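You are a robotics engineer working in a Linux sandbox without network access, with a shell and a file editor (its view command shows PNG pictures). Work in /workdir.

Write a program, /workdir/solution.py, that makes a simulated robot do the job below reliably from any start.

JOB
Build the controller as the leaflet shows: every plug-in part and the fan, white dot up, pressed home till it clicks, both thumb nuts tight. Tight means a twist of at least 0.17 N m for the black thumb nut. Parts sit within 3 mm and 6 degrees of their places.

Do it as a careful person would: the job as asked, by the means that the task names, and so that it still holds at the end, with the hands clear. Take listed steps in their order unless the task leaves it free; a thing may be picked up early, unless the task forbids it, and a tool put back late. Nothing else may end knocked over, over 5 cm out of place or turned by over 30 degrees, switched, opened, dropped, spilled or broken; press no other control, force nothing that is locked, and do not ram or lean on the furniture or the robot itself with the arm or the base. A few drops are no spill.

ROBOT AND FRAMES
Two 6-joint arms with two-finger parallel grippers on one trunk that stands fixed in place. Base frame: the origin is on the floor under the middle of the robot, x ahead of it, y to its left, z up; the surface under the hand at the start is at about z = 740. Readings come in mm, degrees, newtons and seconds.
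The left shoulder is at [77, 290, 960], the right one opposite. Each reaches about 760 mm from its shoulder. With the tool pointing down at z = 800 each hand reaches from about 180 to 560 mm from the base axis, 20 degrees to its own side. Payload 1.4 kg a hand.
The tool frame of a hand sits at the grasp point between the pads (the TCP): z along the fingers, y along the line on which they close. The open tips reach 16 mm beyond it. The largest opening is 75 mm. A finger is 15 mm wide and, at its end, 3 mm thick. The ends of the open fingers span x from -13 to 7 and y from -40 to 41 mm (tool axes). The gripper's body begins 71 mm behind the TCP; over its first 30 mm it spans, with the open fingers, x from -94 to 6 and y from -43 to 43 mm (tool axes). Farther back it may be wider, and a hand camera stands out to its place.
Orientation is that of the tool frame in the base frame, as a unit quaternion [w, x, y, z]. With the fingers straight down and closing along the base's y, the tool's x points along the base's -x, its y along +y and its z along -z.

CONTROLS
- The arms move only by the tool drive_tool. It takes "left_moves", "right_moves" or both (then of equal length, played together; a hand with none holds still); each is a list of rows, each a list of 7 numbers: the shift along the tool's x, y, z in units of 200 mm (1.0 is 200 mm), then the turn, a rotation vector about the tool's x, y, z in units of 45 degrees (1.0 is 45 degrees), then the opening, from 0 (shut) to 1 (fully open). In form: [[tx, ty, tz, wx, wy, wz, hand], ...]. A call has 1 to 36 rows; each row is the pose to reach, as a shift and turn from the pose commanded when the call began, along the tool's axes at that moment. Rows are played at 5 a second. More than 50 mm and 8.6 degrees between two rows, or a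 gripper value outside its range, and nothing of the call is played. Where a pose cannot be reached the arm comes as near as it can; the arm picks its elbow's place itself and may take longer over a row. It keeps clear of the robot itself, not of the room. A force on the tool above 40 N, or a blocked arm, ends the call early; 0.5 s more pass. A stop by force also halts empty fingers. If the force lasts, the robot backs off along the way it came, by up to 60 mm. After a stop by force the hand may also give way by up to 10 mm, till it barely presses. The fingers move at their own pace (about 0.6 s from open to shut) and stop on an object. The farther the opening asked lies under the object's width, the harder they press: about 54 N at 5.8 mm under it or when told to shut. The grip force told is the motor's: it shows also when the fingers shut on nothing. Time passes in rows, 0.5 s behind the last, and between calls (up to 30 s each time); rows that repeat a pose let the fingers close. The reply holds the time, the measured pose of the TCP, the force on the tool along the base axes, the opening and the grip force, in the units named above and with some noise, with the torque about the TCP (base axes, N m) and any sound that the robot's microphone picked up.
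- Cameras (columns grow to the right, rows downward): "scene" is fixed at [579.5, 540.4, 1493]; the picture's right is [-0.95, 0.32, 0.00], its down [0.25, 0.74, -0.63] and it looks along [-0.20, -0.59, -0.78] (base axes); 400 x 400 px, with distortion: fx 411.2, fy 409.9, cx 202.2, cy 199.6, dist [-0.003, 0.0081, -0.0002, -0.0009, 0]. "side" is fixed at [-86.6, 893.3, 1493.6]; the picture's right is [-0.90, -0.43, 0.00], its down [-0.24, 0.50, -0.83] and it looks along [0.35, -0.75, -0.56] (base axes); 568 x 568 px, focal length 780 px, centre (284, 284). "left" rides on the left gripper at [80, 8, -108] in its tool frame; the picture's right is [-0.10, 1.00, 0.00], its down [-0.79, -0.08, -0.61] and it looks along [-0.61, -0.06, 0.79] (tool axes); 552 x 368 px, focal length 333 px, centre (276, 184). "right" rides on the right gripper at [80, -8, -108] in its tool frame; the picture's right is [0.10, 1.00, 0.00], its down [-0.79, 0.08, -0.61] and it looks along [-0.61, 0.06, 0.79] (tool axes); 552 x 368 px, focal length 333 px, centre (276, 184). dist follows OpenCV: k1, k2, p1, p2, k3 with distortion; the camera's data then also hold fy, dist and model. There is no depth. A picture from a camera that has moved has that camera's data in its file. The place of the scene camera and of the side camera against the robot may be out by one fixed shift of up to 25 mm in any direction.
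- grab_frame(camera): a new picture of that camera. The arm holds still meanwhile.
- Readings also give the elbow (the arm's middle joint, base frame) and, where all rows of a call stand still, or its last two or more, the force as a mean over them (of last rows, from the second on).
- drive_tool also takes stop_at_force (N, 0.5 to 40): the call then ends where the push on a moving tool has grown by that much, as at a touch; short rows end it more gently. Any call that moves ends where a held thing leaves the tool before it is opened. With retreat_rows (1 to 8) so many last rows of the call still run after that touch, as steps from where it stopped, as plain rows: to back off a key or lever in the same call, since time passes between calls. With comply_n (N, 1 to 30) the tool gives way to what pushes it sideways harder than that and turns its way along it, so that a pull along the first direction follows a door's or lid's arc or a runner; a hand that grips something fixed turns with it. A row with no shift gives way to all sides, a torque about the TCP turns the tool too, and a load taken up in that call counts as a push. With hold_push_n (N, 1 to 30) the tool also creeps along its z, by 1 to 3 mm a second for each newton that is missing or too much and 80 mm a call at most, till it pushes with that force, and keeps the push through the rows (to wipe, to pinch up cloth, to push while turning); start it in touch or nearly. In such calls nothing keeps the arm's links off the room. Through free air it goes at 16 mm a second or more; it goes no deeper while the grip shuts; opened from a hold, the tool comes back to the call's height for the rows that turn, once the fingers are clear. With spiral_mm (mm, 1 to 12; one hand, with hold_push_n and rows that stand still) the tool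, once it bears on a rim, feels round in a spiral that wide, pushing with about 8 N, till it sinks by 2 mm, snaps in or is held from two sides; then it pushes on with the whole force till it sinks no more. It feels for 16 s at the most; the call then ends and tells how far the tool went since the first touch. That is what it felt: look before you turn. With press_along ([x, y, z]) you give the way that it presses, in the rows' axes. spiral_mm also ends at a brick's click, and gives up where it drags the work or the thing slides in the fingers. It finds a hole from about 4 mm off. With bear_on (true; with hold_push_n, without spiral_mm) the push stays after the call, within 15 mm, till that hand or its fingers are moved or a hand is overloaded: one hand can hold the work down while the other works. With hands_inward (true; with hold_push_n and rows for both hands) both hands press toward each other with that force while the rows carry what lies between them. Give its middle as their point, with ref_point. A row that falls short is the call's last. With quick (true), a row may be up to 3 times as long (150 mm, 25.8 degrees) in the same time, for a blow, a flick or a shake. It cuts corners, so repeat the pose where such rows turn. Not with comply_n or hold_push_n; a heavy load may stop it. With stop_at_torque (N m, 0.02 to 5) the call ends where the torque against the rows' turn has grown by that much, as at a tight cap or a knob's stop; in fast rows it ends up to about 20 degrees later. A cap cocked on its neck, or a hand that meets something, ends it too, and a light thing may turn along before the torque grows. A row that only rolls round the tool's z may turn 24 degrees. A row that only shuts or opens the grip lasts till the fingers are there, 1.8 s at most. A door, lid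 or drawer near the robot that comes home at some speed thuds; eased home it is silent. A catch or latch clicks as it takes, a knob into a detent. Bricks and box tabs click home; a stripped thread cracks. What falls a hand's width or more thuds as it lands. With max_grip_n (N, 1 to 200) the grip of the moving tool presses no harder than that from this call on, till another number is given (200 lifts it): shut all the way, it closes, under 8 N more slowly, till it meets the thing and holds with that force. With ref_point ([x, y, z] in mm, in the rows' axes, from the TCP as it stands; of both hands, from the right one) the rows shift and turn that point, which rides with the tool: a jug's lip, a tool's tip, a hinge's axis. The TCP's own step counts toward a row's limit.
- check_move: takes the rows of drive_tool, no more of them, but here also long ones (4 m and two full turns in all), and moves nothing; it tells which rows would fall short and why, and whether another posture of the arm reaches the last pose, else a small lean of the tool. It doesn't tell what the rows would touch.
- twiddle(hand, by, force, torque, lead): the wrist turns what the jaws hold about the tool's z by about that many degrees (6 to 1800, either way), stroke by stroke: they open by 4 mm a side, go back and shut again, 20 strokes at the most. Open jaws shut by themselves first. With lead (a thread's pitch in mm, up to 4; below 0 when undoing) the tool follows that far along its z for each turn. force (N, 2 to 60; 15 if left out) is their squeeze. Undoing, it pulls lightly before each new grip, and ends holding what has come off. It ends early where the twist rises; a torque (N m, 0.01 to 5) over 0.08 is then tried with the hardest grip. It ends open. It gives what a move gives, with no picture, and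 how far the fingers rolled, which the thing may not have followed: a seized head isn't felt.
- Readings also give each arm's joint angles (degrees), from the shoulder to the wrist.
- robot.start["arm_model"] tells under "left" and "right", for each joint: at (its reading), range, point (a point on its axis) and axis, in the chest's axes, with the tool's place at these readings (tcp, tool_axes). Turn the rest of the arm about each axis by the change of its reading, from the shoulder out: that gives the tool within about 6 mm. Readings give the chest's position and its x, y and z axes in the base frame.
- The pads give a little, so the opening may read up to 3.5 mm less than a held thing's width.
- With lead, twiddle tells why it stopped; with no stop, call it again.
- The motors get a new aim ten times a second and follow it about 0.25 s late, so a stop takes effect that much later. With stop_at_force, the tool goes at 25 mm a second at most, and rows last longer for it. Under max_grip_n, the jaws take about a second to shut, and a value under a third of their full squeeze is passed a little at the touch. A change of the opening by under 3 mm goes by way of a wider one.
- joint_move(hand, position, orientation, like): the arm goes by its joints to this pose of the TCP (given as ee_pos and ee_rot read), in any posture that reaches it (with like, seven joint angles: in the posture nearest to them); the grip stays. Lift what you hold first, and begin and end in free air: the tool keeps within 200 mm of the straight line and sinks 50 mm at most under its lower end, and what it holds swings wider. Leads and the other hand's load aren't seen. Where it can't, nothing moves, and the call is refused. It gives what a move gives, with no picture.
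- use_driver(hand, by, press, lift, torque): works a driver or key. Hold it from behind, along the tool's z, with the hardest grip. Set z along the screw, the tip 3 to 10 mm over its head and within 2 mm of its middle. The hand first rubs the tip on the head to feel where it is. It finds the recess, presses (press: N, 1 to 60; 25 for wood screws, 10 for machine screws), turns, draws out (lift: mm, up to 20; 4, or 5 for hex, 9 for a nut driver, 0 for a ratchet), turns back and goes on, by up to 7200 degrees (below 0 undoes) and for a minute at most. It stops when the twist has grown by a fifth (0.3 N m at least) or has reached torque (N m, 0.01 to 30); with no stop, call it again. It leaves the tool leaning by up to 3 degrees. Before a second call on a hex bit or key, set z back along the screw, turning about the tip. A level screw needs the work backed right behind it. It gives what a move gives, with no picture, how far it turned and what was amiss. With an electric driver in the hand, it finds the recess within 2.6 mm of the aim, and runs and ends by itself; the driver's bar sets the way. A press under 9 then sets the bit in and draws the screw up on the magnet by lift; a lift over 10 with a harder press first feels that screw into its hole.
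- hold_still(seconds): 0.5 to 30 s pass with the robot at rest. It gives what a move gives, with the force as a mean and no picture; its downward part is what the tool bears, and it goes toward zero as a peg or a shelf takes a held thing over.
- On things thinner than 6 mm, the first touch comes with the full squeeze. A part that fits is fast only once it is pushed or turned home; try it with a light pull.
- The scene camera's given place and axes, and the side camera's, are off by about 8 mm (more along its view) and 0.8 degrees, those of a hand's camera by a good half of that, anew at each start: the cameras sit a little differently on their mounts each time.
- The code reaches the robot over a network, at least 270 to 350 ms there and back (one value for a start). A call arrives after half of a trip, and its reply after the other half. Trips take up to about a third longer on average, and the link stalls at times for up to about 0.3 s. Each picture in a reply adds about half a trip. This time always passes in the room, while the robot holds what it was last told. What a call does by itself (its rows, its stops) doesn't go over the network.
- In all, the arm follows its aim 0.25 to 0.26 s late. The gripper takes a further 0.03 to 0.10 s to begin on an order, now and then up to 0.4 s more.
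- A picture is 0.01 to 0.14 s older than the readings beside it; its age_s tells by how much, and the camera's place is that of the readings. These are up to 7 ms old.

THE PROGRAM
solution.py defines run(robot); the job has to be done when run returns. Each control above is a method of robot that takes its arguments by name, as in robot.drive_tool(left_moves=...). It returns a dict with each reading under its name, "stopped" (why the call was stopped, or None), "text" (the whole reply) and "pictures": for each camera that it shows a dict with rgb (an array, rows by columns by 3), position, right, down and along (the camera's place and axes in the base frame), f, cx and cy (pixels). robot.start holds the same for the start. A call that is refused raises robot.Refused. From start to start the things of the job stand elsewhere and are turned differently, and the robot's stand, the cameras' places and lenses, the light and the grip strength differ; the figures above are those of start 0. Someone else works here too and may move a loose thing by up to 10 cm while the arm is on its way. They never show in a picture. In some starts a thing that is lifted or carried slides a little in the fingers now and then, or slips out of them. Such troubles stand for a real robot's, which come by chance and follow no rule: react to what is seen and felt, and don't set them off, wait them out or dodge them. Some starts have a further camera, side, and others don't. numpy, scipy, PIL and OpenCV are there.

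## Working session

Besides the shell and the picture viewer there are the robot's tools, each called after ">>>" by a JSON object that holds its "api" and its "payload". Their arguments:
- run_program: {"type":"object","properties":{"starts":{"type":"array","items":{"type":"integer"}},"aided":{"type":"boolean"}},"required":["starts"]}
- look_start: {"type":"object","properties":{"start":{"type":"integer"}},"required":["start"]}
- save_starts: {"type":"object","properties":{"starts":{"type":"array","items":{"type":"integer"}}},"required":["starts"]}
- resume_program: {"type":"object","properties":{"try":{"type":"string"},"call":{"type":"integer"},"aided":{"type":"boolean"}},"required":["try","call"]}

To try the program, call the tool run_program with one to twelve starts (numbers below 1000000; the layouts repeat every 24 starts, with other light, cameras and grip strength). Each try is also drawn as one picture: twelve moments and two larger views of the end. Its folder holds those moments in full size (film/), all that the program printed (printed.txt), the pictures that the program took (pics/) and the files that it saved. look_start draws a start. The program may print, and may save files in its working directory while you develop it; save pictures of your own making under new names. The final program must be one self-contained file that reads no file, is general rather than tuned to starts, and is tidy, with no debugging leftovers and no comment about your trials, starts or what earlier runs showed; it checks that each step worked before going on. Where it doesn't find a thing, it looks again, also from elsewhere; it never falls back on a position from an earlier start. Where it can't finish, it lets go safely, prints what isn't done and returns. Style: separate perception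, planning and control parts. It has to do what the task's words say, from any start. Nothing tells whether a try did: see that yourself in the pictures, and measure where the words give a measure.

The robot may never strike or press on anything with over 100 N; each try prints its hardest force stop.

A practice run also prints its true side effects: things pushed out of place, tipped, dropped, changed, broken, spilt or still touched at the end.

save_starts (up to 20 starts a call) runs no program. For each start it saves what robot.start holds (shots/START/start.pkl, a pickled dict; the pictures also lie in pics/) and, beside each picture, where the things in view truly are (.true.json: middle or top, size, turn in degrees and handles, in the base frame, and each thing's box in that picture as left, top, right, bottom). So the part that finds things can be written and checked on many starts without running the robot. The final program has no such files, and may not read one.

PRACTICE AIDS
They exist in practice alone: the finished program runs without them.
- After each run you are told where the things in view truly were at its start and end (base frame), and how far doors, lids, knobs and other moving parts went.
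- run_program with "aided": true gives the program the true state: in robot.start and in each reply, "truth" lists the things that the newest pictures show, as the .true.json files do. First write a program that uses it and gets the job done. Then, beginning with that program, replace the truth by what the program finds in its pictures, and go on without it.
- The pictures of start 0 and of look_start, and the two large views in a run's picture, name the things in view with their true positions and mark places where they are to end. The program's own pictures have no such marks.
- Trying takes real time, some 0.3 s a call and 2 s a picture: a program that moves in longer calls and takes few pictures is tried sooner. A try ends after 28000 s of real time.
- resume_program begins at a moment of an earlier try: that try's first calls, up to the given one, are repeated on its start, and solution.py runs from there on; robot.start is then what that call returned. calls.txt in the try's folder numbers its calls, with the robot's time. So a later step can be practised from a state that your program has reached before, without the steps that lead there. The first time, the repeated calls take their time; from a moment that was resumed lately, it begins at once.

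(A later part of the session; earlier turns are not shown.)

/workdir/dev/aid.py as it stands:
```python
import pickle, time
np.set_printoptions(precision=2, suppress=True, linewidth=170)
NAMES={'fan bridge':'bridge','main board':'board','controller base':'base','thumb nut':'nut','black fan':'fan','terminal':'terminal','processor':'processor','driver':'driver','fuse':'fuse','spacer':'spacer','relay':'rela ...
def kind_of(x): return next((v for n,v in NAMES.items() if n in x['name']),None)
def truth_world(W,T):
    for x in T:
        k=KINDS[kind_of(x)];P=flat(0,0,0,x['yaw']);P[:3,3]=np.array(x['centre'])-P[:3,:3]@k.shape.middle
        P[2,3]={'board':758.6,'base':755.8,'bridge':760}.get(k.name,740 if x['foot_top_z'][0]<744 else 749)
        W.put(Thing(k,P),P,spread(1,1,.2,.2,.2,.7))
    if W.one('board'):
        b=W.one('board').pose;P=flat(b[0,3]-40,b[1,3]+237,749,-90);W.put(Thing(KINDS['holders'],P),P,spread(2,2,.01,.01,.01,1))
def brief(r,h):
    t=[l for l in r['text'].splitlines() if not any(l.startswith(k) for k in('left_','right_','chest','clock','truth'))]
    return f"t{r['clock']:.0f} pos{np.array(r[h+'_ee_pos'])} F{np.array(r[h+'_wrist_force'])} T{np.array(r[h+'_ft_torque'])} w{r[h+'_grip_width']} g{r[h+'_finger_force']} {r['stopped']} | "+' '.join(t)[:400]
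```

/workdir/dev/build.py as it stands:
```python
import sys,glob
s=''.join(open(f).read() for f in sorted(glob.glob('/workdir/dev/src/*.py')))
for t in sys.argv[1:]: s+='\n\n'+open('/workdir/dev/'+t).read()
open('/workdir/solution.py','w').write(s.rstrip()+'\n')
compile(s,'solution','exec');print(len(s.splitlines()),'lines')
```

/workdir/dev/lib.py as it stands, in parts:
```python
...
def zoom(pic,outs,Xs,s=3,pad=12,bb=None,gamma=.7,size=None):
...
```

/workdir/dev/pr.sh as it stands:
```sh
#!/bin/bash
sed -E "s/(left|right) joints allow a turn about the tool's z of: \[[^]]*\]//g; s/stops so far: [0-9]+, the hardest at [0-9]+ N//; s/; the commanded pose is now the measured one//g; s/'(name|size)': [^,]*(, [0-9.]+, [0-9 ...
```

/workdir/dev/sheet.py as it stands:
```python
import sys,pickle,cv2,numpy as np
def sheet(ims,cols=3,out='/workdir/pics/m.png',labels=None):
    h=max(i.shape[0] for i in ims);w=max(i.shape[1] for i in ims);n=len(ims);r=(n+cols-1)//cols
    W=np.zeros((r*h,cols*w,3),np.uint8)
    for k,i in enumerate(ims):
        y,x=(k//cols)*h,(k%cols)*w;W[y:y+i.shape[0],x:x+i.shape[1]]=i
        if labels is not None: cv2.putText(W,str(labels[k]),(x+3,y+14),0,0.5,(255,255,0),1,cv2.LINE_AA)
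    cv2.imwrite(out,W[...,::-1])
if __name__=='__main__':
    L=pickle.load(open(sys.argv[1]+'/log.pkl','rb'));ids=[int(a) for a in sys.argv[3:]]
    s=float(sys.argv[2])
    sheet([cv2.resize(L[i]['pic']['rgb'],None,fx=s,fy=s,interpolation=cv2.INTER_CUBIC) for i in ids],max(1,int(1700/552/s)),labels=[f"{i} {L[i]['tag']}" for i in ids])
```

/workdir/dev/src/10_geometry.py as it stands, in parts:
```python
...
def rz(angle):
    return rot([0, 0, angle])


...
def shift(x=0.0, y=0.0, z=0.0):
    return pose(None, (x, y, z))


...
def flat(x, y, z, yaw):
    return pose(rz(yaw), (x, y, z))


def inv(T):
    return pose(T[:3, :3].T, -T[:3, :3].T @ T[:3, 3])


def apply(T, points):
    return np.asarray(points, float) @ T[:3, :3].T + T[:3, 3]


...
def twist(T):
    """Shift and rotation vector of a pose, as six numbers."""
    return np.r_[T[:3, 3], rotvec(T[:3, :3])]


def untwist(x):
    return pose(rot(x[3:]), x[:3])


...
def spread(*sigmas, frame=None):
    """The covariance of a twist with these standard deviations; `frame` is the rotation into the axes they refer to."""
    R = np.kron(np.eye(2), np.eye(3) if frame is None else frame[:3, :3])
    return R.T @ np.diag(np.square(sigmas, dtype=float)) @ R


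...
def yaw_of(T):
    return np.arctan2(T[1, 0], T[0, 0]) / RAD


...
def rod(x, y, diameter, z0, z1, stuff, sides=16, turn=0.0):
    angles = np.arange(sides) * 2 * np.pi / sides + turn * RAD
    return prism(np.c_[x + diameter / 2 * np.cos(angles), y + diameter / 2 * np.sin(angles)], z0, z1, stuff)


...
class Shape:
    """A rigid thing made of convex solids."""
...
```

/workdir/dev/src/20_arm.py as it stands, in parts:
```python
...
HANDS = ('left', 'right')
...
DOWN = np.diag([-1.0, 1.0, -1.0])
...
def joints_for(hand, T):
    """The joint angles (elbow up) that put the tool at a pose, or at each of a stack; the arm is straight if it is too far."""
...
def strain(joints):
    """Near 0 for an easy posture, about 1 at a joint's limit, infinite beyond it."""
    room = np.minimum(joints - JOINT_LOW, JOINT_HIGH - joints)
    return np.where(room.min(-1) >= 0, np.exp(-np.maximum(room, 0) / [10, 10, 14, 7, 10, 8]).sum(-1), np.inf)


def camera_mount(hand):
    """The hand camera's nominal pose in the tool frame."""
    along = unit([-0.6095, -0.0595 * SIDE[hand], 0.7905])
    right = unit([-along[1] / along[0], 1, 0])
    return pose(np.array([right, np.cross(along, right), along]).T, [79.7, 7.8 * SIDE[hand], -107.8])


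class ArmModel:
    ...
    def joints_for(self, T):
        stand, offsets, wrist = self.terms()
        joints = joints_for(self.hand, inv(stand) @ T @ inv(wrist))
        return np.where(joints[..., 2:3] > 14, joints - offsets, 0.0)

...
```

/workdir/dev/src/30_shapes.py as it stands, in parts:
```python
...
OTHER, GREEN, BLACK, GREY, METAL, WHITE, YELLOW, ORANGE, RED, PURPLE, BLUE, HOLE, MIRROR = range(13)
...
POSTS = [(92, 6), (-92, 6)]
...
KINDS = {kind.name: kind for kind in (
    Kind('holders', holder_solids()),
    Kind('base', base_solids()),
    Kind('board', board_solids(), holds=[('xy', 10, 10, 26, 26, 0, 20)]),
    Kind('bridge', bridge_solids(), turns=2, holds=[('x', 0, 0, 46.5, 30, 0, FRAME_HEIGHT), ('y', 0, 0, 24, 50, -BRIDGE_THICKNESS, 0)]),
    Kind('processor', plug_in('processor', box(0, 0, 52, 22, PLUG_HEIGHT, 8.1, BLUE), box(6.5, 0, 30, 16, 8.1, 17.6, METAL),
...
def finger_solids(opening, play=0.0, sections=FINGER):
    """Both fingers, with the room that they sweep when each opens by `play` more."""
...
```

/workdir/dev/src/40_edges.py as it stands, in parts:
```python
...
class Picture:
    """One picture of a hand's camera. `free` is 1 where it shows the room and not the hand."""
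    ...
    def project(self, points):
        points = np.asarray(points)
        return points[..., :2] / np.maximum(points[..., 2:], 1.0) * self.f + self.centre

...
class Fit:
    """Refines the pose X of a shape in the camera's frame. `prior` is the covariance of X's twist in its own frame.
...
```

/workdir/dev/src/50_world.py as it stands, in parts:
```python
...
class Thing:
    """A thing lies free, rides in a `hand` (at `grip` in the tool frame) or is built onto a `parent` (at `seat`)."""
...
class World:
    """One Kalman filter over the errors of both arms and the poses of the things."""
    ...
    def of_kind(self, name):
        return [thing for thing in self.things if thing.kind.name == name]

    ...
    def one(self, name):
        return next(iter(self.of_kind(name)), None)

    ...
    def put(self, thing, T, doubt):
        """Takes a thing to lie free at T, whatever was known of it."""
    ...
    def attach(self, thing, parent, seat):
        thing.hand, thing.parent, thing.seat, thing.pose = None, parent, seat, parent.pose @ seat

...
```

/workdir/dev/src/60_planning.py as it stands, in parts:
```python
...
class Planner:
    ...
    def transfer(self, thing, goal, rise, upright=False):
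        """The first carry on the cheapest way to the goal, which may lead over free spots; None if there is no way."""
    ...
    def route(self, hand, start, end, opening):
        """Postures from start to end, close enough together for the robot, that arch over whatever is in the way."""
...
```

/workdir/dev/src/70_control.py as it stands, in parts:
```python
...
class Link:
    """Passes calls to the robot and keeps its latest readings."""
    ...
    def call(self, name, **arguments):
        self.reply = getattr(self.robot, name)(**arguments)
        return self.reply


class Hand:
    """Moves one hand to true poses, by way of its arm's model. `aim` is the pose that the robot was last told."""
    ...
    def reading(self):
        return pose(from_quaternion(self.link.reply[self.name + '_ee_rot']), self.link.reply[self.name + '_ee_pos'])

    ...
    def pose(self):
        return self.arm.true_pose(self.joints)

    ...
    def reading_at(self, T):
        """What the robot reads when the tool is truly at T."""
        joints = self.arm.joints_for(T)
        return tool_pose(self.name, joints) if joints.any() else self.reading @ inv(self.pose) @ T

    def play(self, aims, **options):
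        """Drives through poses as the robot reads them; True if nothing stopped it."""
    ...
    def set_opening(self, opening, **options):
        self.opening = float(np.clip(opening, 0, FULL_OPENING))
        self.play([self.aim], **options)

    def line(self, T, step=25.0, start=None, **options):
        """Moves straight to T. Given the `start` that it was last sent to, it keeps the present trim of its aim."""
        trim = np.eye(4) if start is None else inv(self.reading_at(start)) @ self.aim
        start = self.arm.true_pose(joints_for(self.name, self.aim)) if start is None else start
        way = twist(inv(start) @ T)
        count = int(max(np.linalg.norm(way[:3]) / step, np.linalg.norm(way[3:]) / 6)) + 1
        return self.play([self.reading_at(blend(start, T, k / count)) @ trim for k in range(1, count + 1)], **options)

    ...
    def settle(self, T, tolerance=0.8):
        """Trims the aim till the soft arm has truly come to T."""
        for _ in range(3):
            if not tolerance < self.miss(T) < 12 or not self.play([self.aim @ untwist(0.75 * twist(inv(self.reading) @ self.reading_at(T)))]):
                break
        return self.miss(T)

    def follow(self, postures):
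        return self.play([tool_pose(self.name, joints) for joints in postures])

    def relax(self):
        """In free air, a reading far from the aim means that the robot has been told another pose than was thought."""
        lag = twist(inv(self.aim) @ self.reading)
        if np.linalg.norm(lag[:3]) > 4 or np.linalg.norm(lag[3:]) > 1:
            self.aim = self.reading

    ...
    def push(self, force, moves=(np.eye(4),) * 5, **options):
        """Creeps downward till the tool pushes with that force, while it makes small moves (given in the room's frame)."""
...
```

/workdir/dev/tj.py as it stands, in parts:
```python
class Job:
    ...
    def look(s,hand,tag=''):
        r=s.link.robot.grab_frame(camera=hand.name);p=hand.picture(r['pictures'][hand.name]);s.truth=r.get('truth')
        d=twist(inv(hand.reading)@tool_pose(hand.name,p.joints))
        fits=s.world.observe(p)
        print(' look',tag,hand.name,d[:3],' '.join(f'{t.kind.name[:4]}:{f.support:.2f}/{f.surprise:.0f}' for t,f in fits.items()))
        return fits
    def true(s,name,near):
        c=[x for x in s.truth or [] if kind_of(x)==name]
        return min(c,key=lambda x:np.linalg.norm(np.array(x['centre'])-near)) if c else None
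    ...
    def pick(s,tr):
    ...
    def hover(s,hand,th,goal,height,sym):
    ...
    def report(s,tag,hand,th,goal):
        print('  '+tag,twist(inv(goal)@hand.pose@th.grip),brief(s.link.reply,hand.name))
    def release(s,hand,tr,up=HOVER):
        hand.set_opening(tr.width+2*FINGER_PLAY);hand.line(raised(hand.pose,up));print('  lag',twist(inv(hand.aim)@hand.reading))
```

```bash
cd /workdir/dev; cat > tr0.py <<'EOF'
def resume0(robot):
    s=Job.__new__(Job);s.world=W=World();s.link=Link(robot);s.planner=Planner(W)
    s.link.call('hold_still',seconds=0.5)
    s.hands={h:Hand(s.link,W,h) for h in HANDS};s.truth=None
    E={'left':([-1.6,-3.18,4.67,-.19,.03,.04],'0.28 0.16 -0.08 -1.2 1.01 1.79 0 0 0 0 0 0 -3.79 0.53 -1.21 0.09 -0.65 -0.01 0.38 0.14 -0.12 0.05 -0.18 -0.05'),
       'right':([1.14,-.49,2.39,-.14,.03,.13],'0.54 0.8 -0.42 1.62 2.22 -0.5 0 0 0 0 0 0 3.89 2.01 -0.75 0.16 -0.39 0.02 -1.59 -0.04 -0.63 0.19 0.11 -0.01')}
    for h,(e,r) in E.items():
        W.arms[h].eye=camera_mount(h)@untwist(np.array(e));W.arms[h].errors=np.array(r.split(),float);s.hands[h].opening=s.hands[h].width
    W.cov*=0.05
    T=robot.grab_frame(camera='scene')['truth']
    truth_world(W,[x for x in T if kind_of(x) not in('board','bridge','spacer')])
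    base=W.one('base');P=flat(551-40,-105+237,749,-90);W.put(Thing(KINDS['holders'],P),P,spread(2,2,.01,.01,.01,1))
    for n,seat in(('board',shift(0,0,10.8)),('bridge',shift(0,6,57.8))):
        W.put(Thing(KINDS[n],base.pose@seat),base.pose@seat,spread(.7,.7,.3,.1,.1,.4))
    return s
EOF
cat > t7.py <<'EOF'
def run(robot):
    s=resume0(robot);W=s.world;base=W.one('base');nuts=W.of_kind('nut')
    def tell(tag,hand,th,G):
        T=robot.grab_frame(camera='scene')['truth'];s.truth=T
        x=s.true('nut',G[:3,3]);b=s.true('base',0)
        s.report(tag,hand,th,G);print('     nut',x and (x['centre'],x['yaw'],x['tilt']),'base',b and (b['centre'],b['yaw']))
    for k,(x,y) in enumerate(POSTS):
        th=nuts.pop();goal=lambda:base.pose@shift(x,y,57.8);tr=s.planner.transfer(th,goal(),25,True);print('== nut',tr.hand,tr.final,tr.grasp[:3,3])
        hand=s.pick(tr)
        # choose roll so that a long clockwise stroke is possible
        G=goal();yaws=np.arange(-360,360,5.);tools=np.array([G@shift(0,0,4)@pose(rz(a))@inv(th.grip) for a in yaws]);ok=np.isfinite(strain(hand.arm.joints_for(tools)))
        runs=[g for g in np.split(np.arange(len(ok)),np.flatnonzero(np.diff(ok))+1) if ok[g[0]]];g=max(runs,key=len);hi,lo=yaws[g[-1]]-5,yaws[g[0]]+5;print('range',lo,hi)
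        tool=s.hover(hand,th,goal,18,pose(rz(hi)));G=goal()
        hand.line(tool(9),4,tool(18));tell('h9',hand,th,G)
        hand.push(4);tell('on',hand,th,G)
        grip=th.grip;z=(hand.pose@grip)[2,3]-G[2,3];centre=(inv(G)@hand.pose@grip)[:2,3]*0
        at=lambda a,z:G@shift(*centre,z)@pose(rz(a))@inv(grip)
        hand.relax();trim=inv(hand.reading)@hand.aim
        total=0
        for j in range(16):
            n=int((hi-lo)/18)+1;A=np.linspace(hi,lo,n+1)
            hand.opening=0
            ok=hand.play([hand.reading_at(at(a,z-(hi-a)/360)) for a in A[1:]],stop_at_torque=0.12)
            total+=hi-lo;z-=(hi-lo)/360;tell(f'stroke {j} z{z:.1f}',hand,th,G)
            if not ok: break
            hand.opening=32
            hand.play([hand.reading_at(at(lo,z))]*2+[hand.reading_at(at(a,z)) for a in A[::-1][1:]]);hand.settle(at(hi,z),.7);s.report('  back',hand,th,G)
            hand.set_opening(0);s.report('  shut',hand,th,G)
        a=yaw_of(inv(G)@hand.pose@grip);a=lo+(a-lo+20)%360-20
        if a-lo<60:
            hand.opening=32;hand.play([hand.aim]*2+[hand.reading_at(at(b,z)) for b in np.linspace(a,hi,12)]);hand.set_opening(0);a=hi
        for j in range(14 if k==0 else 5):
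            a-=3;hand.play([hand.reading_at(at(a,z))]*3);tell(f'tight {a:.0f}',hand,th,G)
        s.release(hand,tr);W.put(th,G,spread(1,1,2,1,1,2));s.look(hand,'after');print('  seated',twist(inv(G)@th.pose));W.attach(th,base,inv(base.pose)@th.pose)
EOF
python3 build.py aid.py tj.py tr0.py t7.py
```

```text
1316 lines
```

>>> {"api": "resume_program", "payload": {"try": "011_start0", "call": 198, "aided": true}}

```text
start 0: the program crashed; ended at 431 s after 25 calls; force stops 0; side effects: bridge nut is still touched; picture: runs/012_start0/film.png
truly, at the start (base frame, mm): grey controller base middle [411.0, -73.0, 788.0], turned -90.0 degrees; green main board middle [551.0, -105.0, 768.0], turned -90.0 degrees; white spacer middle [350.0, 204.0, 771.0], turned 10.0 degrees; white spacer middle [318.0, -196.0, 762.0], turned 159.0 degrees; grey fan bridge middle [377.0, -309.0, 761.0], turned -90.0 degrees; processor module middle [325.0, 287.0, 749.0], turned -14.0 degrees; purple driver module middle [522.0, 210.0, 759.0], turned 82.0 degrees; purple driver module middle [607.0, 195.0, 759.0], turned 104.0 degrees; purple driver module middle [473.0, 159.0, 759.0], turned 160.0 degrees; yellow relay middle [358.0, 67.0, 760.0], turned -130.0 degrees; red fuse middle [375.0, 136.0, 759.0], turned -20.0 degrees; orange terminal middle [304.0, -67.0, 751.0], turned -30.0 degrees; orange terminal middle [439.0, 202.0, 760.0], turned 117.0 degrees; black thumb nut middle [573.0, -259.0, 756.0], turned -153.0 degrees; black thumb nut middle [583.0, -364.0, 756.0], turned 148.0 degrees; black fan middle [448.0, -271.0, 759.0], turned 37.0 degrees
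truly, at the end (base frame, mm): grey controller base middle [411.0, -73.0, 788.0], turned -90.0 degrees; green main board middle [411.0, -73.0, 776.0], turned -90.0 degrees; white spacer middle [417.0, 19.0, 789.0], turned -120.0 degrees; white spacer middle [417.0, -165.0, 789.0], turned -155.0 degrees; grey fan bridge middle [417.0, -74.0, 816.0], turned -90.0 degrees; processor module middle [325.0, 287.0, 749.0], turned -14.0 degrees; purple driver module middle [522.0, 210.0, 759.0], turned 82.0 degrees; purple driver module middle [607.0, 195.0, 759.0], turned 104.0 degrees; purple driver module middle [473.0, 159.0, 759.0], turned 160.0 degrees; yellow relay middle [358.0, 67.0, 760.0], turned -130.0 degrees; red fuse middle [375.0, 136.0, 759.0], turned -20.0 degrees; orange terminal middle [304.0, -67.0, 751.0], turned -30.0 degrees; orange terminal middle [439.0, 202.0, 760.0], turned 117.0 degrees; black thumb nut middle [573.0, -259.0, 756.0], turned -153.0 degrees; black thumb nut middle [418.0, -168.0, 835.0], turned 24.0 degrees; black fan middle [448.0, -271.0, 759.0], turned 37.0 degrees
/1 hold:0.92/6 term:0.81/0 term:0.74/0 fuse:0.80/1
  grip change [-6.92  0.35  1.27  0.13  7.07  0.1 ] miss [ 3.96 -2.84 -2.37  0.22 -7.52 -0.37]
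  belief-truth [-4.39  4.7  -6.48] -74.27732901890514 1 [('base', array([-0.07,  0.95, -0.36])), ('board', array([ 0.13, -0.03, -0.23]))]
 look hover right [ 0.51 -0.4   0.3 ] nut:0.70/0 base:0.94/0 brid:0.60/0 boar:0.66/0 hold:0.90/0 term:0.83/0 term:0.75/0 fuse:0.81/1
  grip change [-0.05  0.01  0.24 -0.09 -0.32  0.08] miss [ 4.05 -2.88 -2.62  0.31 -7.21 -0.45]
  belief-truth [-4.51  4.83 -6.7 ] -74.34680072107116 1 [('base', array([-0.06,  0.99, -0.38])), ('board', array([ 0.13, -0.  , -0.23]))]
 look hover right [ 0.51 -0.39  0.4 ] nut:0.70/0 base:0.92/0 brid:0.59/0 boar:0.64/0 hold:0.89/0 term:0.82/0 term:0.75/0 fuse:0.81/1
  grip change [-0.   -0.01  0.07 -0.08 -0.12  0.08] miss [ 4.05 -2.88 -2.67  0.39 -7.07 -0.52]
  belief-truth [-4.53  4.87 -6.73] -74.41397240921768 1 [('base', array([-0.05,  1.01, -0.39])), ('board', array([ 0.13,  0.  , -0.23]))]
  h9 [   0.41   -2.66    6.82    8.73    2.75 -140.12] t428 pos[ 417.1 -166.   842.6] F[0.1 0.2 5.9] T[ 0.03  0.06 -0.01] w22.9 g53.9 None | right joints allow a turn about the tool's z of: [230.0, -10.0]
     nut ([418.0, -168.0, 835.0], 24.0, 1) base ([411.0, -73.0, 788.0], -90.0)
  on [   0.53   -2.62    6.82    8.83    2.86 -140.11] t430 pos[ 417.1 -166.1  842.6] F[-0.2 -0.1  4.6] T[-0.02  0.03  0.04] w22.9 g53.7 None | right joints allow a turn about the tool's z of: [230.0, -10.0]
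     nut ([418.0, -168.0, 835.0], 24.0, 1) base ([411.0, -73.0, 788.0], -90.0)
Traceback (most recent call last):
  File "solution.py", line 1305, in run
    ok=hand.play([hand.reading_at(at(a,z-(hi-a)/360)) for a in A[1:]],stop_at_torque=0.12)
  File "solution.py", line 1134, in play
    reply = self.link.call('drive_tool', **{self.name + '_moves': rows}, **options)
  File "solution.py", line 1096, in call
    self.reply = getattr(self.robot, name)(**arguments)
                 ~~~~~~~~~~~~~~~~~~~~~~~~~^^^^^^^^^^^^^
Refused: row 1 steps farther than a row can; nothing moved
```

```bash
cd /workdir; dev/pr.sh 012_start0 | cut -c1-220 | head -14; ls runs/012_start0/pics | grep png; rm -f pics/m.png; python3 - <<'EOF'
import sys;sys.path.insert(0,'dev')
from lib import *
fs=sorted(glob.glob('runs/012_start0/pics/*right.png'))[-4:-2]
ims=[(255*(cv2.imread(f)[...,::-1]/255.)**.6).astype(np.uint8) for f in fs]
sheet([cv2.resize(i,None,fx=1.5,fy=1.5,interpolation=cv2.INTER_CUBIC) for i in ims],2)
EOF
```

```text
== nut right True [ 0. 0. 19.71]
 look pre right [-0.54 1.02 0.16] nut:0.66/1
 belief-truth [ 0.02 -0.35 -0.01] -74.99999813564514
 down [-0.06 1.1 -2.94 -0.06 0.11 0.15] t408 pos[ 586.2 -368.3 772.8] F[1.4 0. 1. ] T[ 0.02 0.02 -0.02] w32.7 g0.1 None 
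 shut 24.5 [-0.59 -0.96 2.3 0.09 0.07 0.09] t412 pos[ 585.2 -368.1 768.8] F[ 2.8 -1.1 0.5] T[-0.02 0.03 0.01] w22.9 g54.3 None 
 up t414 pos[ 585.6 -367. 807.8] F[-0.1 -0.6 -1.3] T[-0.01 0. 0.01] w22.9 g53.5 None 
range 0.0 220.0
 look hover right [ 0.51 -0.41 0.3 ] nut:0.70/1 base:0.85/3 brid:0.58/3 boar:0.64/1 hold:0.92/6 term:0.81/0 term:0.74/0 fuse:0.80/1
 grip change [-6.92 0.35 1.27 0.13 7.07 0.1 ] miss [ 3.96 -2.84 -2.37 0.22 -7.52 -0.37]
 belief-truth [-4.39 4.7 -6.48] -74.27732901890514 1 [('base', array([-0.07, 0.95, -0.36])), ('board', array([ 0.13, -0.03, -0.23]))]
 look hover right [ 0.51 -0.4 0.3 ] nut:0.70/0 base:0.94/0 brid:0.60/0 boar:0.66/0 hold:0.90/0 term:0.83/0 term:0.75/0 fuse:0.81/1
 grip change [-0.05 0.01 0.24 -0.09 -0.32 0.08] miss [ 4.05 -2.88 -2.62 0.31 -7.21 -0.45]
 belief-truth [-4.51 4.83 -6.7 ] -74.34680072107116 1 [('base', array([-0.06, 0.99, -0.38])), ('board', array([ 0.13, -0. , -0.23]))]
 look hover right [ 0.51 -0.39 0.4 ] nut:0.70/0 base:0.92/0 brid:0.59/0 boar:0.64/0 hold:0.89/0 term:0.82/0 term:0.75/0 fuse:0.81/1
238_right.png
240_scene.png
242_right.png
257_right.png
258_right.png
259_right.png
261_scene.png
263_scene.png
```

View /workdir/pics/m.png

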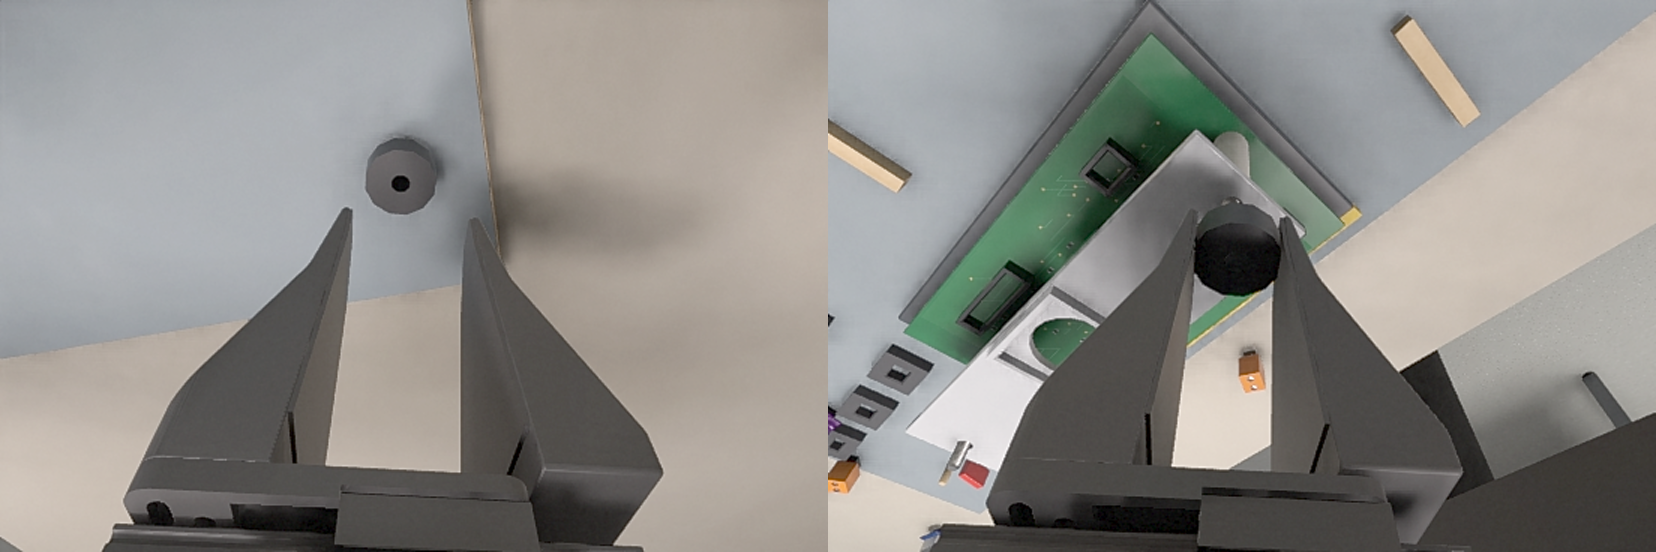

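```bash
cd /workdir/dev; cat > t8.py <<'EOF'
def run(robot):
    W=World();L=Link(robot);h=Hand(L,W,'right');P=Planner(W)
    print(L.reply['text'][-600:])
    def lag(): return (h.reading[:3,3]-h.aim[:3,3])
    def show(tag): print(f'{tag:14s} t{L.reply["clock"]:.1f}',lag(),np.array(L.reply['right_wrist_force']))
    for X in([420,-160,900],[585,-367,880]):
        T=pose(rz(-20)@DOWN,X);h.follow(P.route('right',h.joints,joints_for('right',T),75));show('go')
        for k in range(2): L.call('hold_still',seconds=.5);show(' hold')
        for dz,n in((-26,2),(-14,2),(-2,1),(-1,1),(2,1),(2,1),(-4,1),(4,1),(-4,4),(40,2)):
            A=h.aim;h.play([shift(0,0,dz*(k+1)/n)@A for k in range(n)]);show(f'dz {dz}/{n}')
            L.call('hold_still',seconds=.5);show(' hold')
        L.call('hold_still',seconds=3);show(' hold3')
        for dx in(1,1,1,-1,-1,-1,-1):
            h.play([shift(dx,dx,0)@h.aim]*2);show(f'dxy {dx}')
EOF
python3 build.py aid.py t8.py
```

```text
1219 lines
```

>>> {"api": "run_program", "payload": {"starts": [0,7], "aided": true}}

```text
start 0: the program ran to its end; ended at 88 s after 62 calls; force stops 0; side effects: none; picture: runs/013_start0/film.png
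truly, at the start (base frame, mm): grey controller base middle [411.0, -73.0, 788.0], turned -90.0 degrees; green main board middle [551.0, -105.0, 768.0], turned -90.0 degrees; white spacer middle [350.0, 204.0, 771.0], turned 10.0 degrees; white spacer middle [318.0, -196.0, 762.0], turned 159.0 degrees; grey fan bridge middle [377.0, -309.0, 761.0], turned -90.0 degrees; processor module middle [325.0, 287.0, 749.0], turned -14.0 degrees; purple driver module middle [522.0, 210.0, 759.0], turned 82.0 degrees; purple driver module middle [607.0, 195.0, 759.0], turned 104.0 degrees; purple driver module middle [473.0, 159.0, 759.0], turned 160.0 degrees; yellow relay middle [358.0, 67.0, 760.0], turned -130.0 degrees; red fuse middle [375.0, 136.0, 759.0], turned -20.0 degrees; orange terminal middle [304.0, -67.0, 751.0], turned -30.0 degrees; orange terminal middle [439.0, 202.0, 760.0], turned 117.0 degrees; black thumb nut middle [573.0, -259.0, 756.0], turned -153.0 degrees; black thumb nut middle [583.0, -364.0, 756.0], turned 148.0 degrees; black fan middle [448.0, -271.0, 759.0], turned 37.0 degrees
truly, at the end (base frame, mm): grey controller base middle [411.0, -73.0, 788.0], turned -90.0 degrees; green main board middle [551.0, -105.0, 768.0], turned -90.0 degrees; white spacer middle [350.0, 204.0, 771.0], turned 10.0 degrees; white spacer middle [318.0, -196.0, 762.0], turned 159.0 degrees; grey fan bridge middle [377.0, -309.0, 761.0], turned -90.0 degrees; processor module middle [325.0, 287.0, 749.0], turned -14.0 degrees; purple driver module middle [522.0, 210.0, 759.0], turned 82.0 degrees; purple driver module middle [607.0, 195.0, 759.0], turned 104.0 degrees; purple driver module middle [473.0, 159.0, 759.0], turned 160.0 degrees; yellow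 relay middle [358.0, 67.0, 760.0], turned -130.0 degrees; red fuse middle [375.0, 136.0, 759.0], turned -20.0 degrees; orange terminal middle [304.0, -67.0, 751.0], turned -30.0 degrees; orange terminal middle [439.0, 202.0, 760.0], turned 117.0 degrees; black thumb nut middle [573.0, -259.0, 756.0], turned -153.0 degrees; black thumb nut middle [583.0, -364.0, 756.0], turned 148.0 degrees; black fan middle [448.0, -271.0, 759.0], turned 37.0 degrees
hold          t24.8 [ 0.1 -0.2 -1. ] [0.2 0.  0.4]
dz -4/4        t26.5 [-0.9 -0.7  0.6] [-0.8  0.2  0.6]
 hold          t28.1 [-1.  -0.6  0.6] [ 0.1 -0.2  0.8]
dz 40/2        t29.3 [-0.3 -0.2 -1.7] [-0.5  0.2 -1. ]
 hold          t30.8 [-0.1 -0.2 -1.5] [-1.  -0.6 -0.6]
 hold3         t34.7 [ 0.1 -0.1 -1.3] [ 0.   0.3 -1.4]
dxy 1          t36.1 [0.1 0.  0.4] [-1.6 -0.3 -0.8]
dxy 1          t37.6 [ 0.1 -0.2  0.8] [-1.9 -0.4  0.7]
dxy 1          t38.8 [ 0.  -0.8  0.4] [-1.  -0.5  0.3]
dxy -1         t40.2 [ 1.1 -0.2  0.6] [0.2 0.4 0.9]
dxy -1         t41.6 [ 0.  -0.1 -1.3] [ 1.8  0.8 -0.7]
dxy -1         t42.9 [-0.1  0.  -1.1] [ 1.6  0.1 -0.4]
dxy -1         t44.2 [-1.  -0.3 -0.9] [2.3 1.1 1.1]
go             t46.6 [21.8  -4.1  -3.91] [-3.1  0.4 -1.4]
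 hold          t47.9 [23.   -5.1  -3.01] [-1.8  0.7 -0.8]
 hold          t49.4 [23.1  -5.1  -3.01] [-1.4 -0.5 -0.7]
dz -26/2       t50.7 [-0.9  -1.4  -0.71] [ 2.6 -0.8 -0.2]
 hold          t52.1 [-0.2  -1.6  -0.01] [-1.5  0.7 -0.8]
dz -14/2       t53.3 [-1.7  -1.2  -1.51] [ 2.4 -0.1  0.7]
 hold          t54.7 [-1.8  -1.2  -1.51] [ 2.4 -0.7 -0.5]
dz -2/1        t55.8 [-1.1  -1.6  -0.11] [ 2.8 -1.2 -0.6]
 hold          t57.2 [-1.8  -1.5  -1.71] [ 2.4 -0.5  0.2]
dz -1/1        t58.4 [-1.6  -1.   -1.01] [ 3.2 -0.9 -0.1]
 hold          t59.7 [-1.9  -1.   -1.51] [ 2.5 -0.6  0.2]
dz 2/1         t60.8 [-1.8  -1.3  -2.21] [-0.9  0.7 -0.9]
 hold          t62.2 [-1.1  -1.3  -1.41] [ 0.7  0.1 -0.1]
dz 2/1         t63.2 [-0.3  -1.1  -1.41] [-1.   0.5  0. ]
 hold          t64.6 [-0.2  -1.2  -1.31] [-1.9  0.8 -0.7]
dz -4/1        t65.7 [-1.1  -0.8  -0.41] [ 2.5 -0.7  0.4]
 hold          t67.0 [-1.3  -0.7  -0.51] [ 2.2 -0.6 -1.3]
dz 4/1         t68.1 [ 0.8  -1.   -0.01] [-1.4 -0.3 -0.3]
 hold          t69.5 [ 0.8  -1.   -0.01] [-1.2  0.7  0.3]
dz -4/4        t71.2 [-1.3  -0.9  -0.41] [ 0.9 -0.8 -0.2]
 hold          t72.5 [-1.3  -0.9  -0.41] [ 2.5  0.4 -0.3]
dz 40/2        t73.8 [19.4  -3.9  -1.31] [-1.6  0.4 -0.1]
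 hold          t75.2 [20.2  -3.9  -1.71] [-1.7  0.  -1. ]
 hold3         t79.1 [20.3  -3.9  -1.71] [-1.9  0.1  0.4]
dxy 1          t80.4 [26.1  -5.   -2.91] [-1.6  0.3 -0.6]
dxy 1          t81.7 [25.2  -4.7  -2.81] [-1.6 -0.5 -0.3]
dxy 1          t83.0 [24.4  -4.6  -3.11] [-2.2  0.5 -1.7]
dxy -1         t84.3 [27.4  -4.3  -3.11] [ 0.4  0.3 -0.7]
dxy -1         t85.6 [26.4  -4.   -5.31] [ 1.3  0.4 -0.1]
dxy -1         t87.0 [21.8  -3.3  -4.91] [ 2.4 -0.2 -1.3]
dxy -1         t88.2 [15.6  -2.   -4.51] [ 1.2 -0.8 -0.9]

start 7: the program ran to its end; ended at 84 s after 62 calls; force stops 0; side effects: none; picture: runs/013_start7/film.png
truly, at the start (base frame, mm): grey controller base middle [461.0, -23.0, 788.0], turned -90.0 degrees; green main board middle [601.0, -55.0, 768.0], turned -90.0 degrees; white spacer middle [454.0, 172.0, 771.0], turned -126.0 degrees; white spacer middle [319.0, -56.0, 762.0], turned 38.0 degrees; grey fan bridge middle [427.0, -259.0, 761.0], turned -90.0 degrees; processor module middle [349.0, 107.0, 749.0], turned 49.0 degrees; purple driver module middle [477.0, 240.0, 759.0], turned -2.0 degrees; purple driver module middle [472.0, 132.0, 759.0], turned 84.0 degrees; purple driver module middle [368.0, 202.0, 750.0], turned -29.0 degrees; yellow relay middle [653.0, 110.0, 760.0], turned 28.0 degrees; red fuse middle [650.0, 209.0, 759.0], turned 69.0 degrees; orange terminal middle [390.0, 275.0, 751.0], turned -88.0 degrees; orange terminal middle [370.0, -115.0, 751.0], turned -89.0 degrees; black thumb nut middle [509.0, -241.0, 756.0], turned -91.0 degrees; black thumb nut middle [346.0, -233.0, 747.0], turned -33.0 degrees; black fan middle [341.0, -169.0, 750.0], turned 49.0 degrees
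truly, at the end (base frame, mm): grey controller base middle [461.0, -23.0, 788.0], turned -90.0 degrees; green main board middle [601.0, -55.0, 768.0], turned -90.0 degrees; white spacer middle [454.0, 172.0, 771.0], turned -126.0 degrees; white spacer middle [319.0, -56.0, 762.0], turned 38.0 degrees; grey fan bridge middle [427.0, -259.0, 761.0], turned -90.0 degrees; processor module middle [349.0, 107.0, 749.0], turned 49.0 degrees; purple driver module middle [477.0, 240.0, 759.0], turned -2.0 degrees; purple driver module middle [472.0, 132.0, 759.0], turned 84.0 degrees; purple driver module middle [368.0, 202.0, 750.0], turned -29.0 degrees; yellow relay middle [653.0, 110.0, 760.0], turned 28.0 degrees; red fuse middle [650.0, 209.0, 759.0], turned 69.0 degrees; orange terminal middle [390.0, 275.0, 751.0], turned -88.0 degrees; orange terminal middle [370.0, -115.0, 751.0], turned -89.0 degrees; black thumb nut middle [509.0, -241.0, 756.0], turned -91.0 degrees; black thumb nut middle [346.0, -233.0, 747.0], turned -33.0 degrees; black fan middle [341.0, -169.0, 750.0], turned 49.0 degrees
-0.3 -0.5]
 hold          t23.6 [-0.2 -0.6 -1.2] [0.1 0.3 0. ]
dz -4/4        t25.2 [-0.2 -0.6  1.3] [-0.4  0.8  0.9]
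 hold          t26.5 [-0.3 -0.7  1.3] [-0.2 -0.7  1.3]
dz 40/2        t27.7 [-0.5 -1.3 -2.3] [-0.7 -0.4 -0.7]
 hold          t29.1 [-0.3 -1.3 -2.2] [ 0.1  0.5 -0.7]
 hold3         t32.9 [-0.2 -1.2 -1.9] [0.7 0.4 0.2]
dxy 1          t34.1 [-0.1 -0.9 -0.4] [-1.6  0.2 -1.1]
dxy 1          t35.3 [ 0.3 -0.8  0. ] [-2.3 -0.7  0.8]
dxy 1          t36.6 [ 0.7 -1.1  0.8] [ 0.9 -0.6  0.8]
dxy -1         t37.8 [-0.2 -0.5 -0.5] [0.9 0.3 1. ]
dxy -1         t39.0 [ 0.3 -0.4 -0.4] [2.2 0.2 0.5]
dxy -1         t40.2 [-1.  -0.5 -1.3] [ 1.8  0.7 -0.2]
dxy -1         t41.5 [-1.  -0.5 -1.4] [1.2 1.7 0.8]
go             t43.7 [-6.7   0.6  -0.71] [ 0.  -0.1  0.3]
 hold          t45.0 [-2.9  -0.5   0.19] [ 2.2  0.3 -1.1]
 hold          t46.4 [-2.4  -0.5   0.29] [ 1.4 -1.1 -0.7]
dz -26/2       t47.6 [ 2.6  -1.6   4.59] [-3.3  0.1 -0.2]
 hold          t48.9 [-0.6  -1.2   1.49] [-2.8 -0.1 -0.4]
dz -14/2       t50.1 [-0.3  -1.1   3.59] [-1.7 -0.4  0.2]
 hold          t51.5 [-0.3  -1.1   3.39] [-2.3  0.2  1. ]
dz -2/1        t52.5 [-0.5  -1.2   1.59] [-1.8  0.2 -0.3]
 hold          t53.8 [-0.5  -1.2   1.69] [-0.7  0.8  0.6]
dz -1/1        t54.8 [ 0.1  -1.    1.79] [-0.8  0.3 -0.3]
 hold          t56.2 [ 0.1  -1.    1.59] [-0.8  1.   0.5]
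dz 2/1         t57.2 [ 0.9  -1.3   0.29] [1.2 0.3 0.4]
 hold          t58.5 [ 0.8  -1.2   0.09] [ 0.4 -0.6 -0.8]
dz 2/1         t59.5 [ 0.4  -1.3  -1.21] [-0.1 -1.2 -0.5]
 hold          t60.9 [ 0.5  -1.3  -1.21] [-1.5  0.3 -0.6]
dz -4/1        t61.9 [-0.4  -0.7   0.39] [-0.2 -0.1 -0.6]
 hold          t63.2 [-0.3  -0.7   0.49] [-0.5  0.4  0. ]
dz 4/1         t64.2 [-0.1  -0.5  -2.01] [ 0.4 -0.2  0.2]
 hold          t65.5 [-0.   -0.5  -1.91] [-0.5  0.7  0.1]
dz -4/4        t67.2 [ 0.7  -0.9   0.89] [ 1.4  0.1 -0.4]
 hold          t68.5 [ 0.5  -0.9   0.69] [ 0.5 -0.3  0.1]
dz 40/2        t69.7 [-4.2  -0.3  -2.91] [1.2 0.1 0. ]
 hold          t71.0 [-1.8  -0.7  -0.81] [ 1.7  0.2 -0.5]
 hold3         t74.9 [-2.8  -0.5  -1.71] [ 2.  -0.5 -0.8]
dxy 1          t76.1 [-2.9  -0.9  -1.61] [2.  0.  0.1]
dxy 1          t77.3 [-0.3  -1.2  -0.71] [-1.8  0.1 -0.4]
dxy 1          t78.5 [-1.4  -1.7  -1.01] [ 1.4 -0.1  0.5]
dxy -1         t79.8 [-1.3  -0.7  -1.61] [-1.   0.3 -0.3]
dxy -1         t81.0 [ 0.1  -0.8  -1.11] [ 1.  -0.3 -0.1]
dxy -1         t82.2 [ 0.7  -0.7  -0.91] [-1.2 -0.5  0.8]
dxy -1         t83.4 [ 1.3  -1.1   1.09] [-2.5 -0.1 -0.5]
```

```bash
cd /workdir; dev/pr.sh 011_start0 | sed -n '17,100p' | grep -E 'off|wiggle|slide|push| at ' | sed -E 's/pos\[[^]]*\]//; s/ w[0-9.]+ g[0-9.]+//' | cut -c1-120 | head -60
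```

```text
-- off (1.5, 0, 0)
 at [ 2.06 -0.26 66.4 0.05 0.12 0.01] t66  F[ 0.9 0. -0.9] T[-0.02 -0.01 -0.01] None 
 wiggle [ 1.62 2.72 63.34 0.53 -0.11 -0.03] t69  F[-0.2 -0.1 1.5] T[ 0.03 0.02 -0.05] None 
 wiggle [ 1.13 3.66 63.1 0.98 0.06 -0.36] t73  F[0.3 1.3 3.8] T[-0.16 0.06 -0.07] None 
 wiggle [ 1.8 3.56 63.21 0.86 0.14 -0.11] t77  F[0. 0.2 2.1] T[-0.29 0.03 0.05] None 
 wiggle [ 0.83 3.12 62.93 0.65 0.06 -0.35] t81  F[-0.6 0.2 3.7] T[0. 0.01 0.02] None 
 wiggle [ 1.58 2.86 63.42 0.75 0.18 -0.34] t84  F[1.4 0.9 2.3] T[-0.2 0.04 -0.03] None 
 wiggle [ 1.84 2.99 63.03 0.64 0.05 -0.24] t88  F[-1.6 -0.2 3. ] T[-0.16 0.01 -0.06] None 
 wiggle [ 1.53 3.49 63.23 0.64 0.05 -0.24] t92  F[-1.9 -0.8 0. ] T[-0.01 -0.05 -0.02] None 
 wiggle [ 1.26 3.72 62.79 0.98 0.03 -0.13] t96  F[-0.3 0.5 4.5] T[-0.26 0.03 -0.04] None 
 slide [ 1.98 2.92 62.91 0.87 -0.05 -0.37] t97  F[-1.3 -1.8 1.3] T[0.16 0.02 0. ] the force on the tool changed by as mu
 push [ 2.21 2.86 63.11 0.86 0.14 -0.11] t99  F[-1.2 0. 1.8] T[-0.18 0.02 -0.02] None 
-- off (0, 0, 0.7)
 at [-0.48 -1.64 65.48 -0.07 -0.12 0.9 ] t105  F[ 2.1 1.3 -0.9] T[0. 0. 0.01] None 
 wiggle [ 0.03 0.81 61.87 0.86 -0.61 1.05] t109  F[0.4 2.1 4.5] T[-0.5 0.04 -0.08] None 
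 wiggle [ 0.07 1.3 62. 0.62 -0.5 1.07] t113  F[-0.7 0.2 4.6] T[-0.35 0.05 0.01] None 
 wiggle [ 0.11 1.31 62.57 0.85 -0.37 0.97] t116  F[-2.4 -0.6 -1.9] T[-0.07 0.01 0. ] None 
 wiggle [ 0.48 0.85 62.08 0.74 -0.5 1.07] t120  F[-2.6 1.3 2.5] T[-0.37 0.02 -0.11] None 
 wiggle [-0.62 0.95 63.01 0.51 -0.27 1.11] t124  F[-0.7 -1.4 1.5] T[-0.04 -0.02 0.04] None 
 wiggle [-0.08 0.52 62.6 0.63 -0.37 0.97] t127  F[-0.7 0.7 2.9] T[-0.34 0.01 -0.03] None 
 wiggle [ 0.41 0.88 61.69 0.74 -0.59 0.94] t131  F[-2.8 -0.4 1.1] T[-0.2 -0.04 -0.07] None 
 wiggle [ 0.07 0.68 62.19 0.74 -0.48 0.96] t135  F[1.3 0.5 3.1] T[-0.39 0.06 -0.03] None 
 slide [ 0.17 0.63 60.77 0.86 -0.48 0.95] t136  F[-1.7 -1.6 -2.2] T[-0.06 0.01 -0.03] the force on the tool changed by a
 push [-0.07 0.52 60. 0.63 -0.37 0.97] t138  F[-1.1 0.4 3.2] T[-0.37 -0.04 -0.07] None 
-- off (0, 1, -0.7)
 at [-0.89 1.61 66.46 0.14 0.3 -1.02] t145  F[ 0.7 0.7 -2.2] T[-0.04 0.01 -0.01] None 
 wiggle [ 0.35 4.18 62.87 0.95 -0.11 -1.34] t149  F[0.3 2.7 5.7] T[-0.55 0.08 -0.07] None 
 wiggle [ 0.67 4.96 62.65 1.05 0.08 -1.08] t152  F[ 0.1 -0.3 3. ] T[-0.31 -0.01 -0.05] None 
 wiggle [ 0.4 5.38 62.95 1.06 -0.02 -1.21] t156  F[0.5 0.9 3.6] T[-0.34 0.04 -0.01] None 
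 wiggle [ 0.53 5.31 62.76 1.06 -0.11 -1.34] t160  F[-1.1 0.7 3.1] T[-0.32 0.03 -0.08] None 
 wiggle [ 0.68 5.35 62.95 1.17 0. -1.33] t164  F[-0.1 1.1 3.6] T[-0.41 0.03 -0.07] None 
 wiggle [ 0.86 5.41 62.64 1.17 -0.15 -1.12] t167  F[-0.4 0.6 3.1] T[-0.3 0.02 -0.06] None 
 wiggle [ 0.39 5.66 62.82 1.42 0. -1.33] t171  F[-1.3 0.1 2.9] T[-0.36 0. -0.05] None 
 wiggle [ 0.57 5.06 63.15 1.05 0.08 -1.08] t175  F[-0.9 0.6 -0.1] T[-0.17 0. 0.04] None 
 slide [ 1.33 3.73 62.87 0.94 -0.04 -1.1 ] t176  F[ 0.4 -0.4 3.9] T[-0.33 0.03 -0.03] the force on the tool changed by a
 push [ 0.99 3.44 62.57 0.95 -0.15 -1.11] t178  F[-0.6 0.2 3.7] T[-0.31 0.03 -0.01] None 
-- off (0, 0, 0)
 at [-0.36 -0.23 66.09 -0.14 -0.03 0.32] t184  F[-0.9 -1. -1.8] T[-0.01 -0.04 -0.02] None 
 wiggle [ 0.04 0.62 63.05 0.22 -0.25 0.27] t188  F[-0.5 0.3 4.4] T[-0.36 0.05 0.06] None 
 wiggle [ 0.4 0.93 62.76 0.08 -0.16 0.4 ] t192  F[-0.6 0.4 2.9] T[-0.24 0. -0.01] None 
 wiggle [ 0.36 0.36 62.33 0.34 -0.5 0.35] t196  F[-1. -0.6 1.6] T[-0.29 0. 0.03] None 
 wiggle [ 0.05 -0.21 62.46 0.09 -0.49 0.24] t199  F[-0.7 0.6 4. ] T[-0.24 0. 0.08] None 
 wiggle [-0.03 -0.77 61. -0.13 -0.08 -0.04] t203  F[-0.7 1.3 -1.4] T[-0.07 0. -0.03] None 
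 wiggle [-0.12 -1.59 48.83 -0.35 -0.25 -0.41] t207  F[-1.5 -0.8 5.5] T[-0.24 0.02 -0.05] None 
 wiggle [-0.72 -1.34 33.52 -0.35 -0.29 -0.18] t211  F[-0.9 -0.7 -1.5] T[ 0.03 -0.02 0.01] None 
 slide [-0.73 -1.53 1.43 -0.48 -0.18 -0.16] t213  F[ 0.5 0.1 -0.6] T[-0.02 -0.04 0. ] None 
 push [-0.37 -1.63 0.13 -0.48 -0.29 -0.18] t215  F[-1.6 -0.3 5.5] T[-0.04 -0.17 0.09] None 
```

```bash
cd /workdir; cat > dev/n1.py <<'EOF'
from lib import *
import json
def load(f):
    j=json.load(open(f.replace('.png','.json')));j['rgb']=cv2.imread(f)[...,::-1];return j
f='runs/012_start0/pics/257_right.png';d=load(f);print({k:v for k,v in d.items() if k!='rgb'})
eye=camera_mount('right')@untwist(np.array([1.14,-.49,2.39,-.14,.03,.13]));tc=inv(eye);fingers=Shape(finger_solids(22.9))
ims=[]
for D,n,turn in((24.5,24,0),(24.5,12,15),(24,12,15),(23.5,12,15)):
    sh=Shape([rod(0,0,D,0,14,BLACK,n,turn)])
    p=Picture(d);g=pose(DOWN,[0,0,17])
    fit=Fit(p,sh,tc@g,spread(5,.5,5,1,1,1),[(fingers,tc)])
    print(D,n,apply(eye@fit.pose,[0,0,7]),twist(inv(tc@g)@fit.pose),fit.support)
    ims.append(zoom(p,[fit.outline],[fit.pose],s=5,gamma=.5))
sheet(ims,4)
EOF
rm -f pics/m.png; python3 dev/n1.py
```

```text
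{'position': [473.4, -228.7, 955.0], 'right': [-0.7174, -0.6961, -0.028], 'down': [-0.5487, 0.5398, 0.6384], 'along': [-0.4292, 0.4733, -0.7692], 'f': 333.0, 'cx': 276.0, 'cy': 184.0, 'age_s': 0.036}
24.5 24 [-5.67  0.25 15.58] [ 5.64  0.26 -5.58  0.03  0.25 -0.02] 0.8552031089091592
24.5 12 [-4.74  0.17 14.24] [ 4.71  0.17 -4.24 -0.01  0.25  0.02] 0.8436479157911126
24 12 [-3.59  0.09 12.6 ] [ 3.56  0.09 -2.6   0.03  0.26  0.01] 0.8268115091982856
23.5 12 [-2.46  0.03 11.02] [ 2.43  0.03 -1.02  0.03  0.26 -0.  ] 0.8217281762862707
```

View /workdir/pics/m.png

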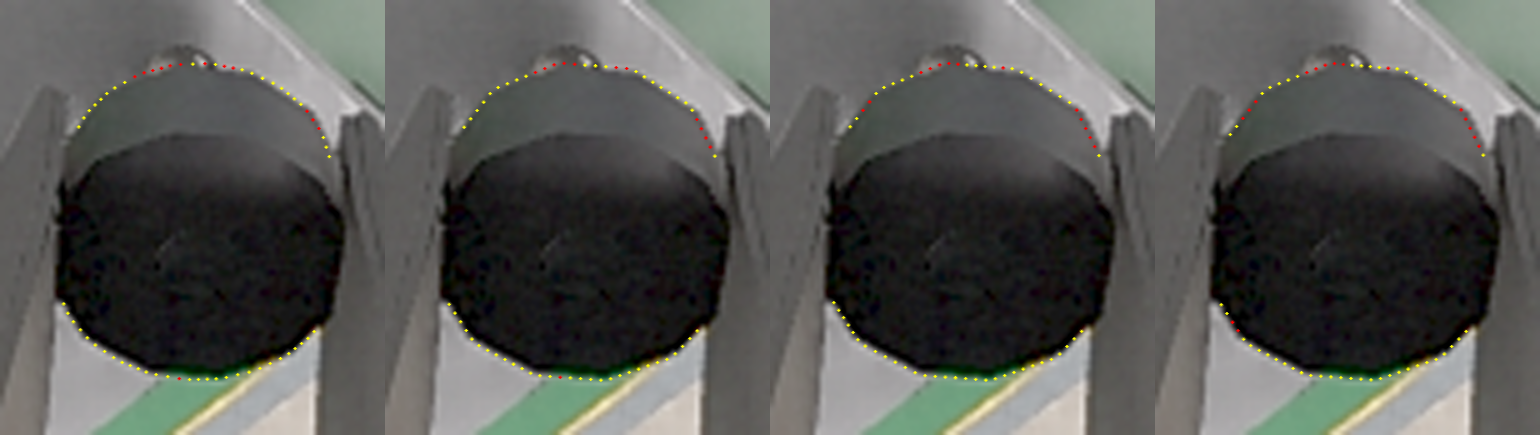

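```bash
cd /workdir; ls runs/011_start0/pics/*right.png | tail -8; rm -f pics/m.png; python3 - <<'EOF'
import sys;sys.path.insert(0,'dev')
from lib import *
import json
fs=sorted(glob.glob('runs/011_start0/pics/*right.png'));ims=[]
for f in fs:
    j=json.load(open(f.replace('.png','.json')));j['rgb']=cv2.imread(f)[...,::-1];p=Picture(j);n=int(f.split('/')[-1][:3])
    for P,lo in(([373,53,761],275),([417,-165,824],250)):
        if n<lo: continue
        c=apply(inv(p.camera),P);u=p.project(c)
        if c[2]>50 and 40<u[0]<510 and 40<u[1]<330:
            u=u.astype(int);r=int(28*333/c[2]);im=j['rgb'][max(u[1]-r,0):u[1]+r,max(u[0]-r,0):u[0]+r]
            ims.append(cv2.resize((255*(im/255.)**.5).astype(np.uint8),(300,300),interpolation=cv2.INTER_CUBIC))
sheet(ims[:15],5)
EOF
```

```text
runs/011_start0/pics/292_right.png
runs/011_start0/pics/296_right.png
runs/011_start0/pics/303_right.png
runs/011_start0/pics/305_right.png
runs/011_start0/pics/317_right.png
runs/011_start0/pics/321_right.png
runs/011_start0/pics/325_right.png
runs/011_start0/pics/333_right.png
```

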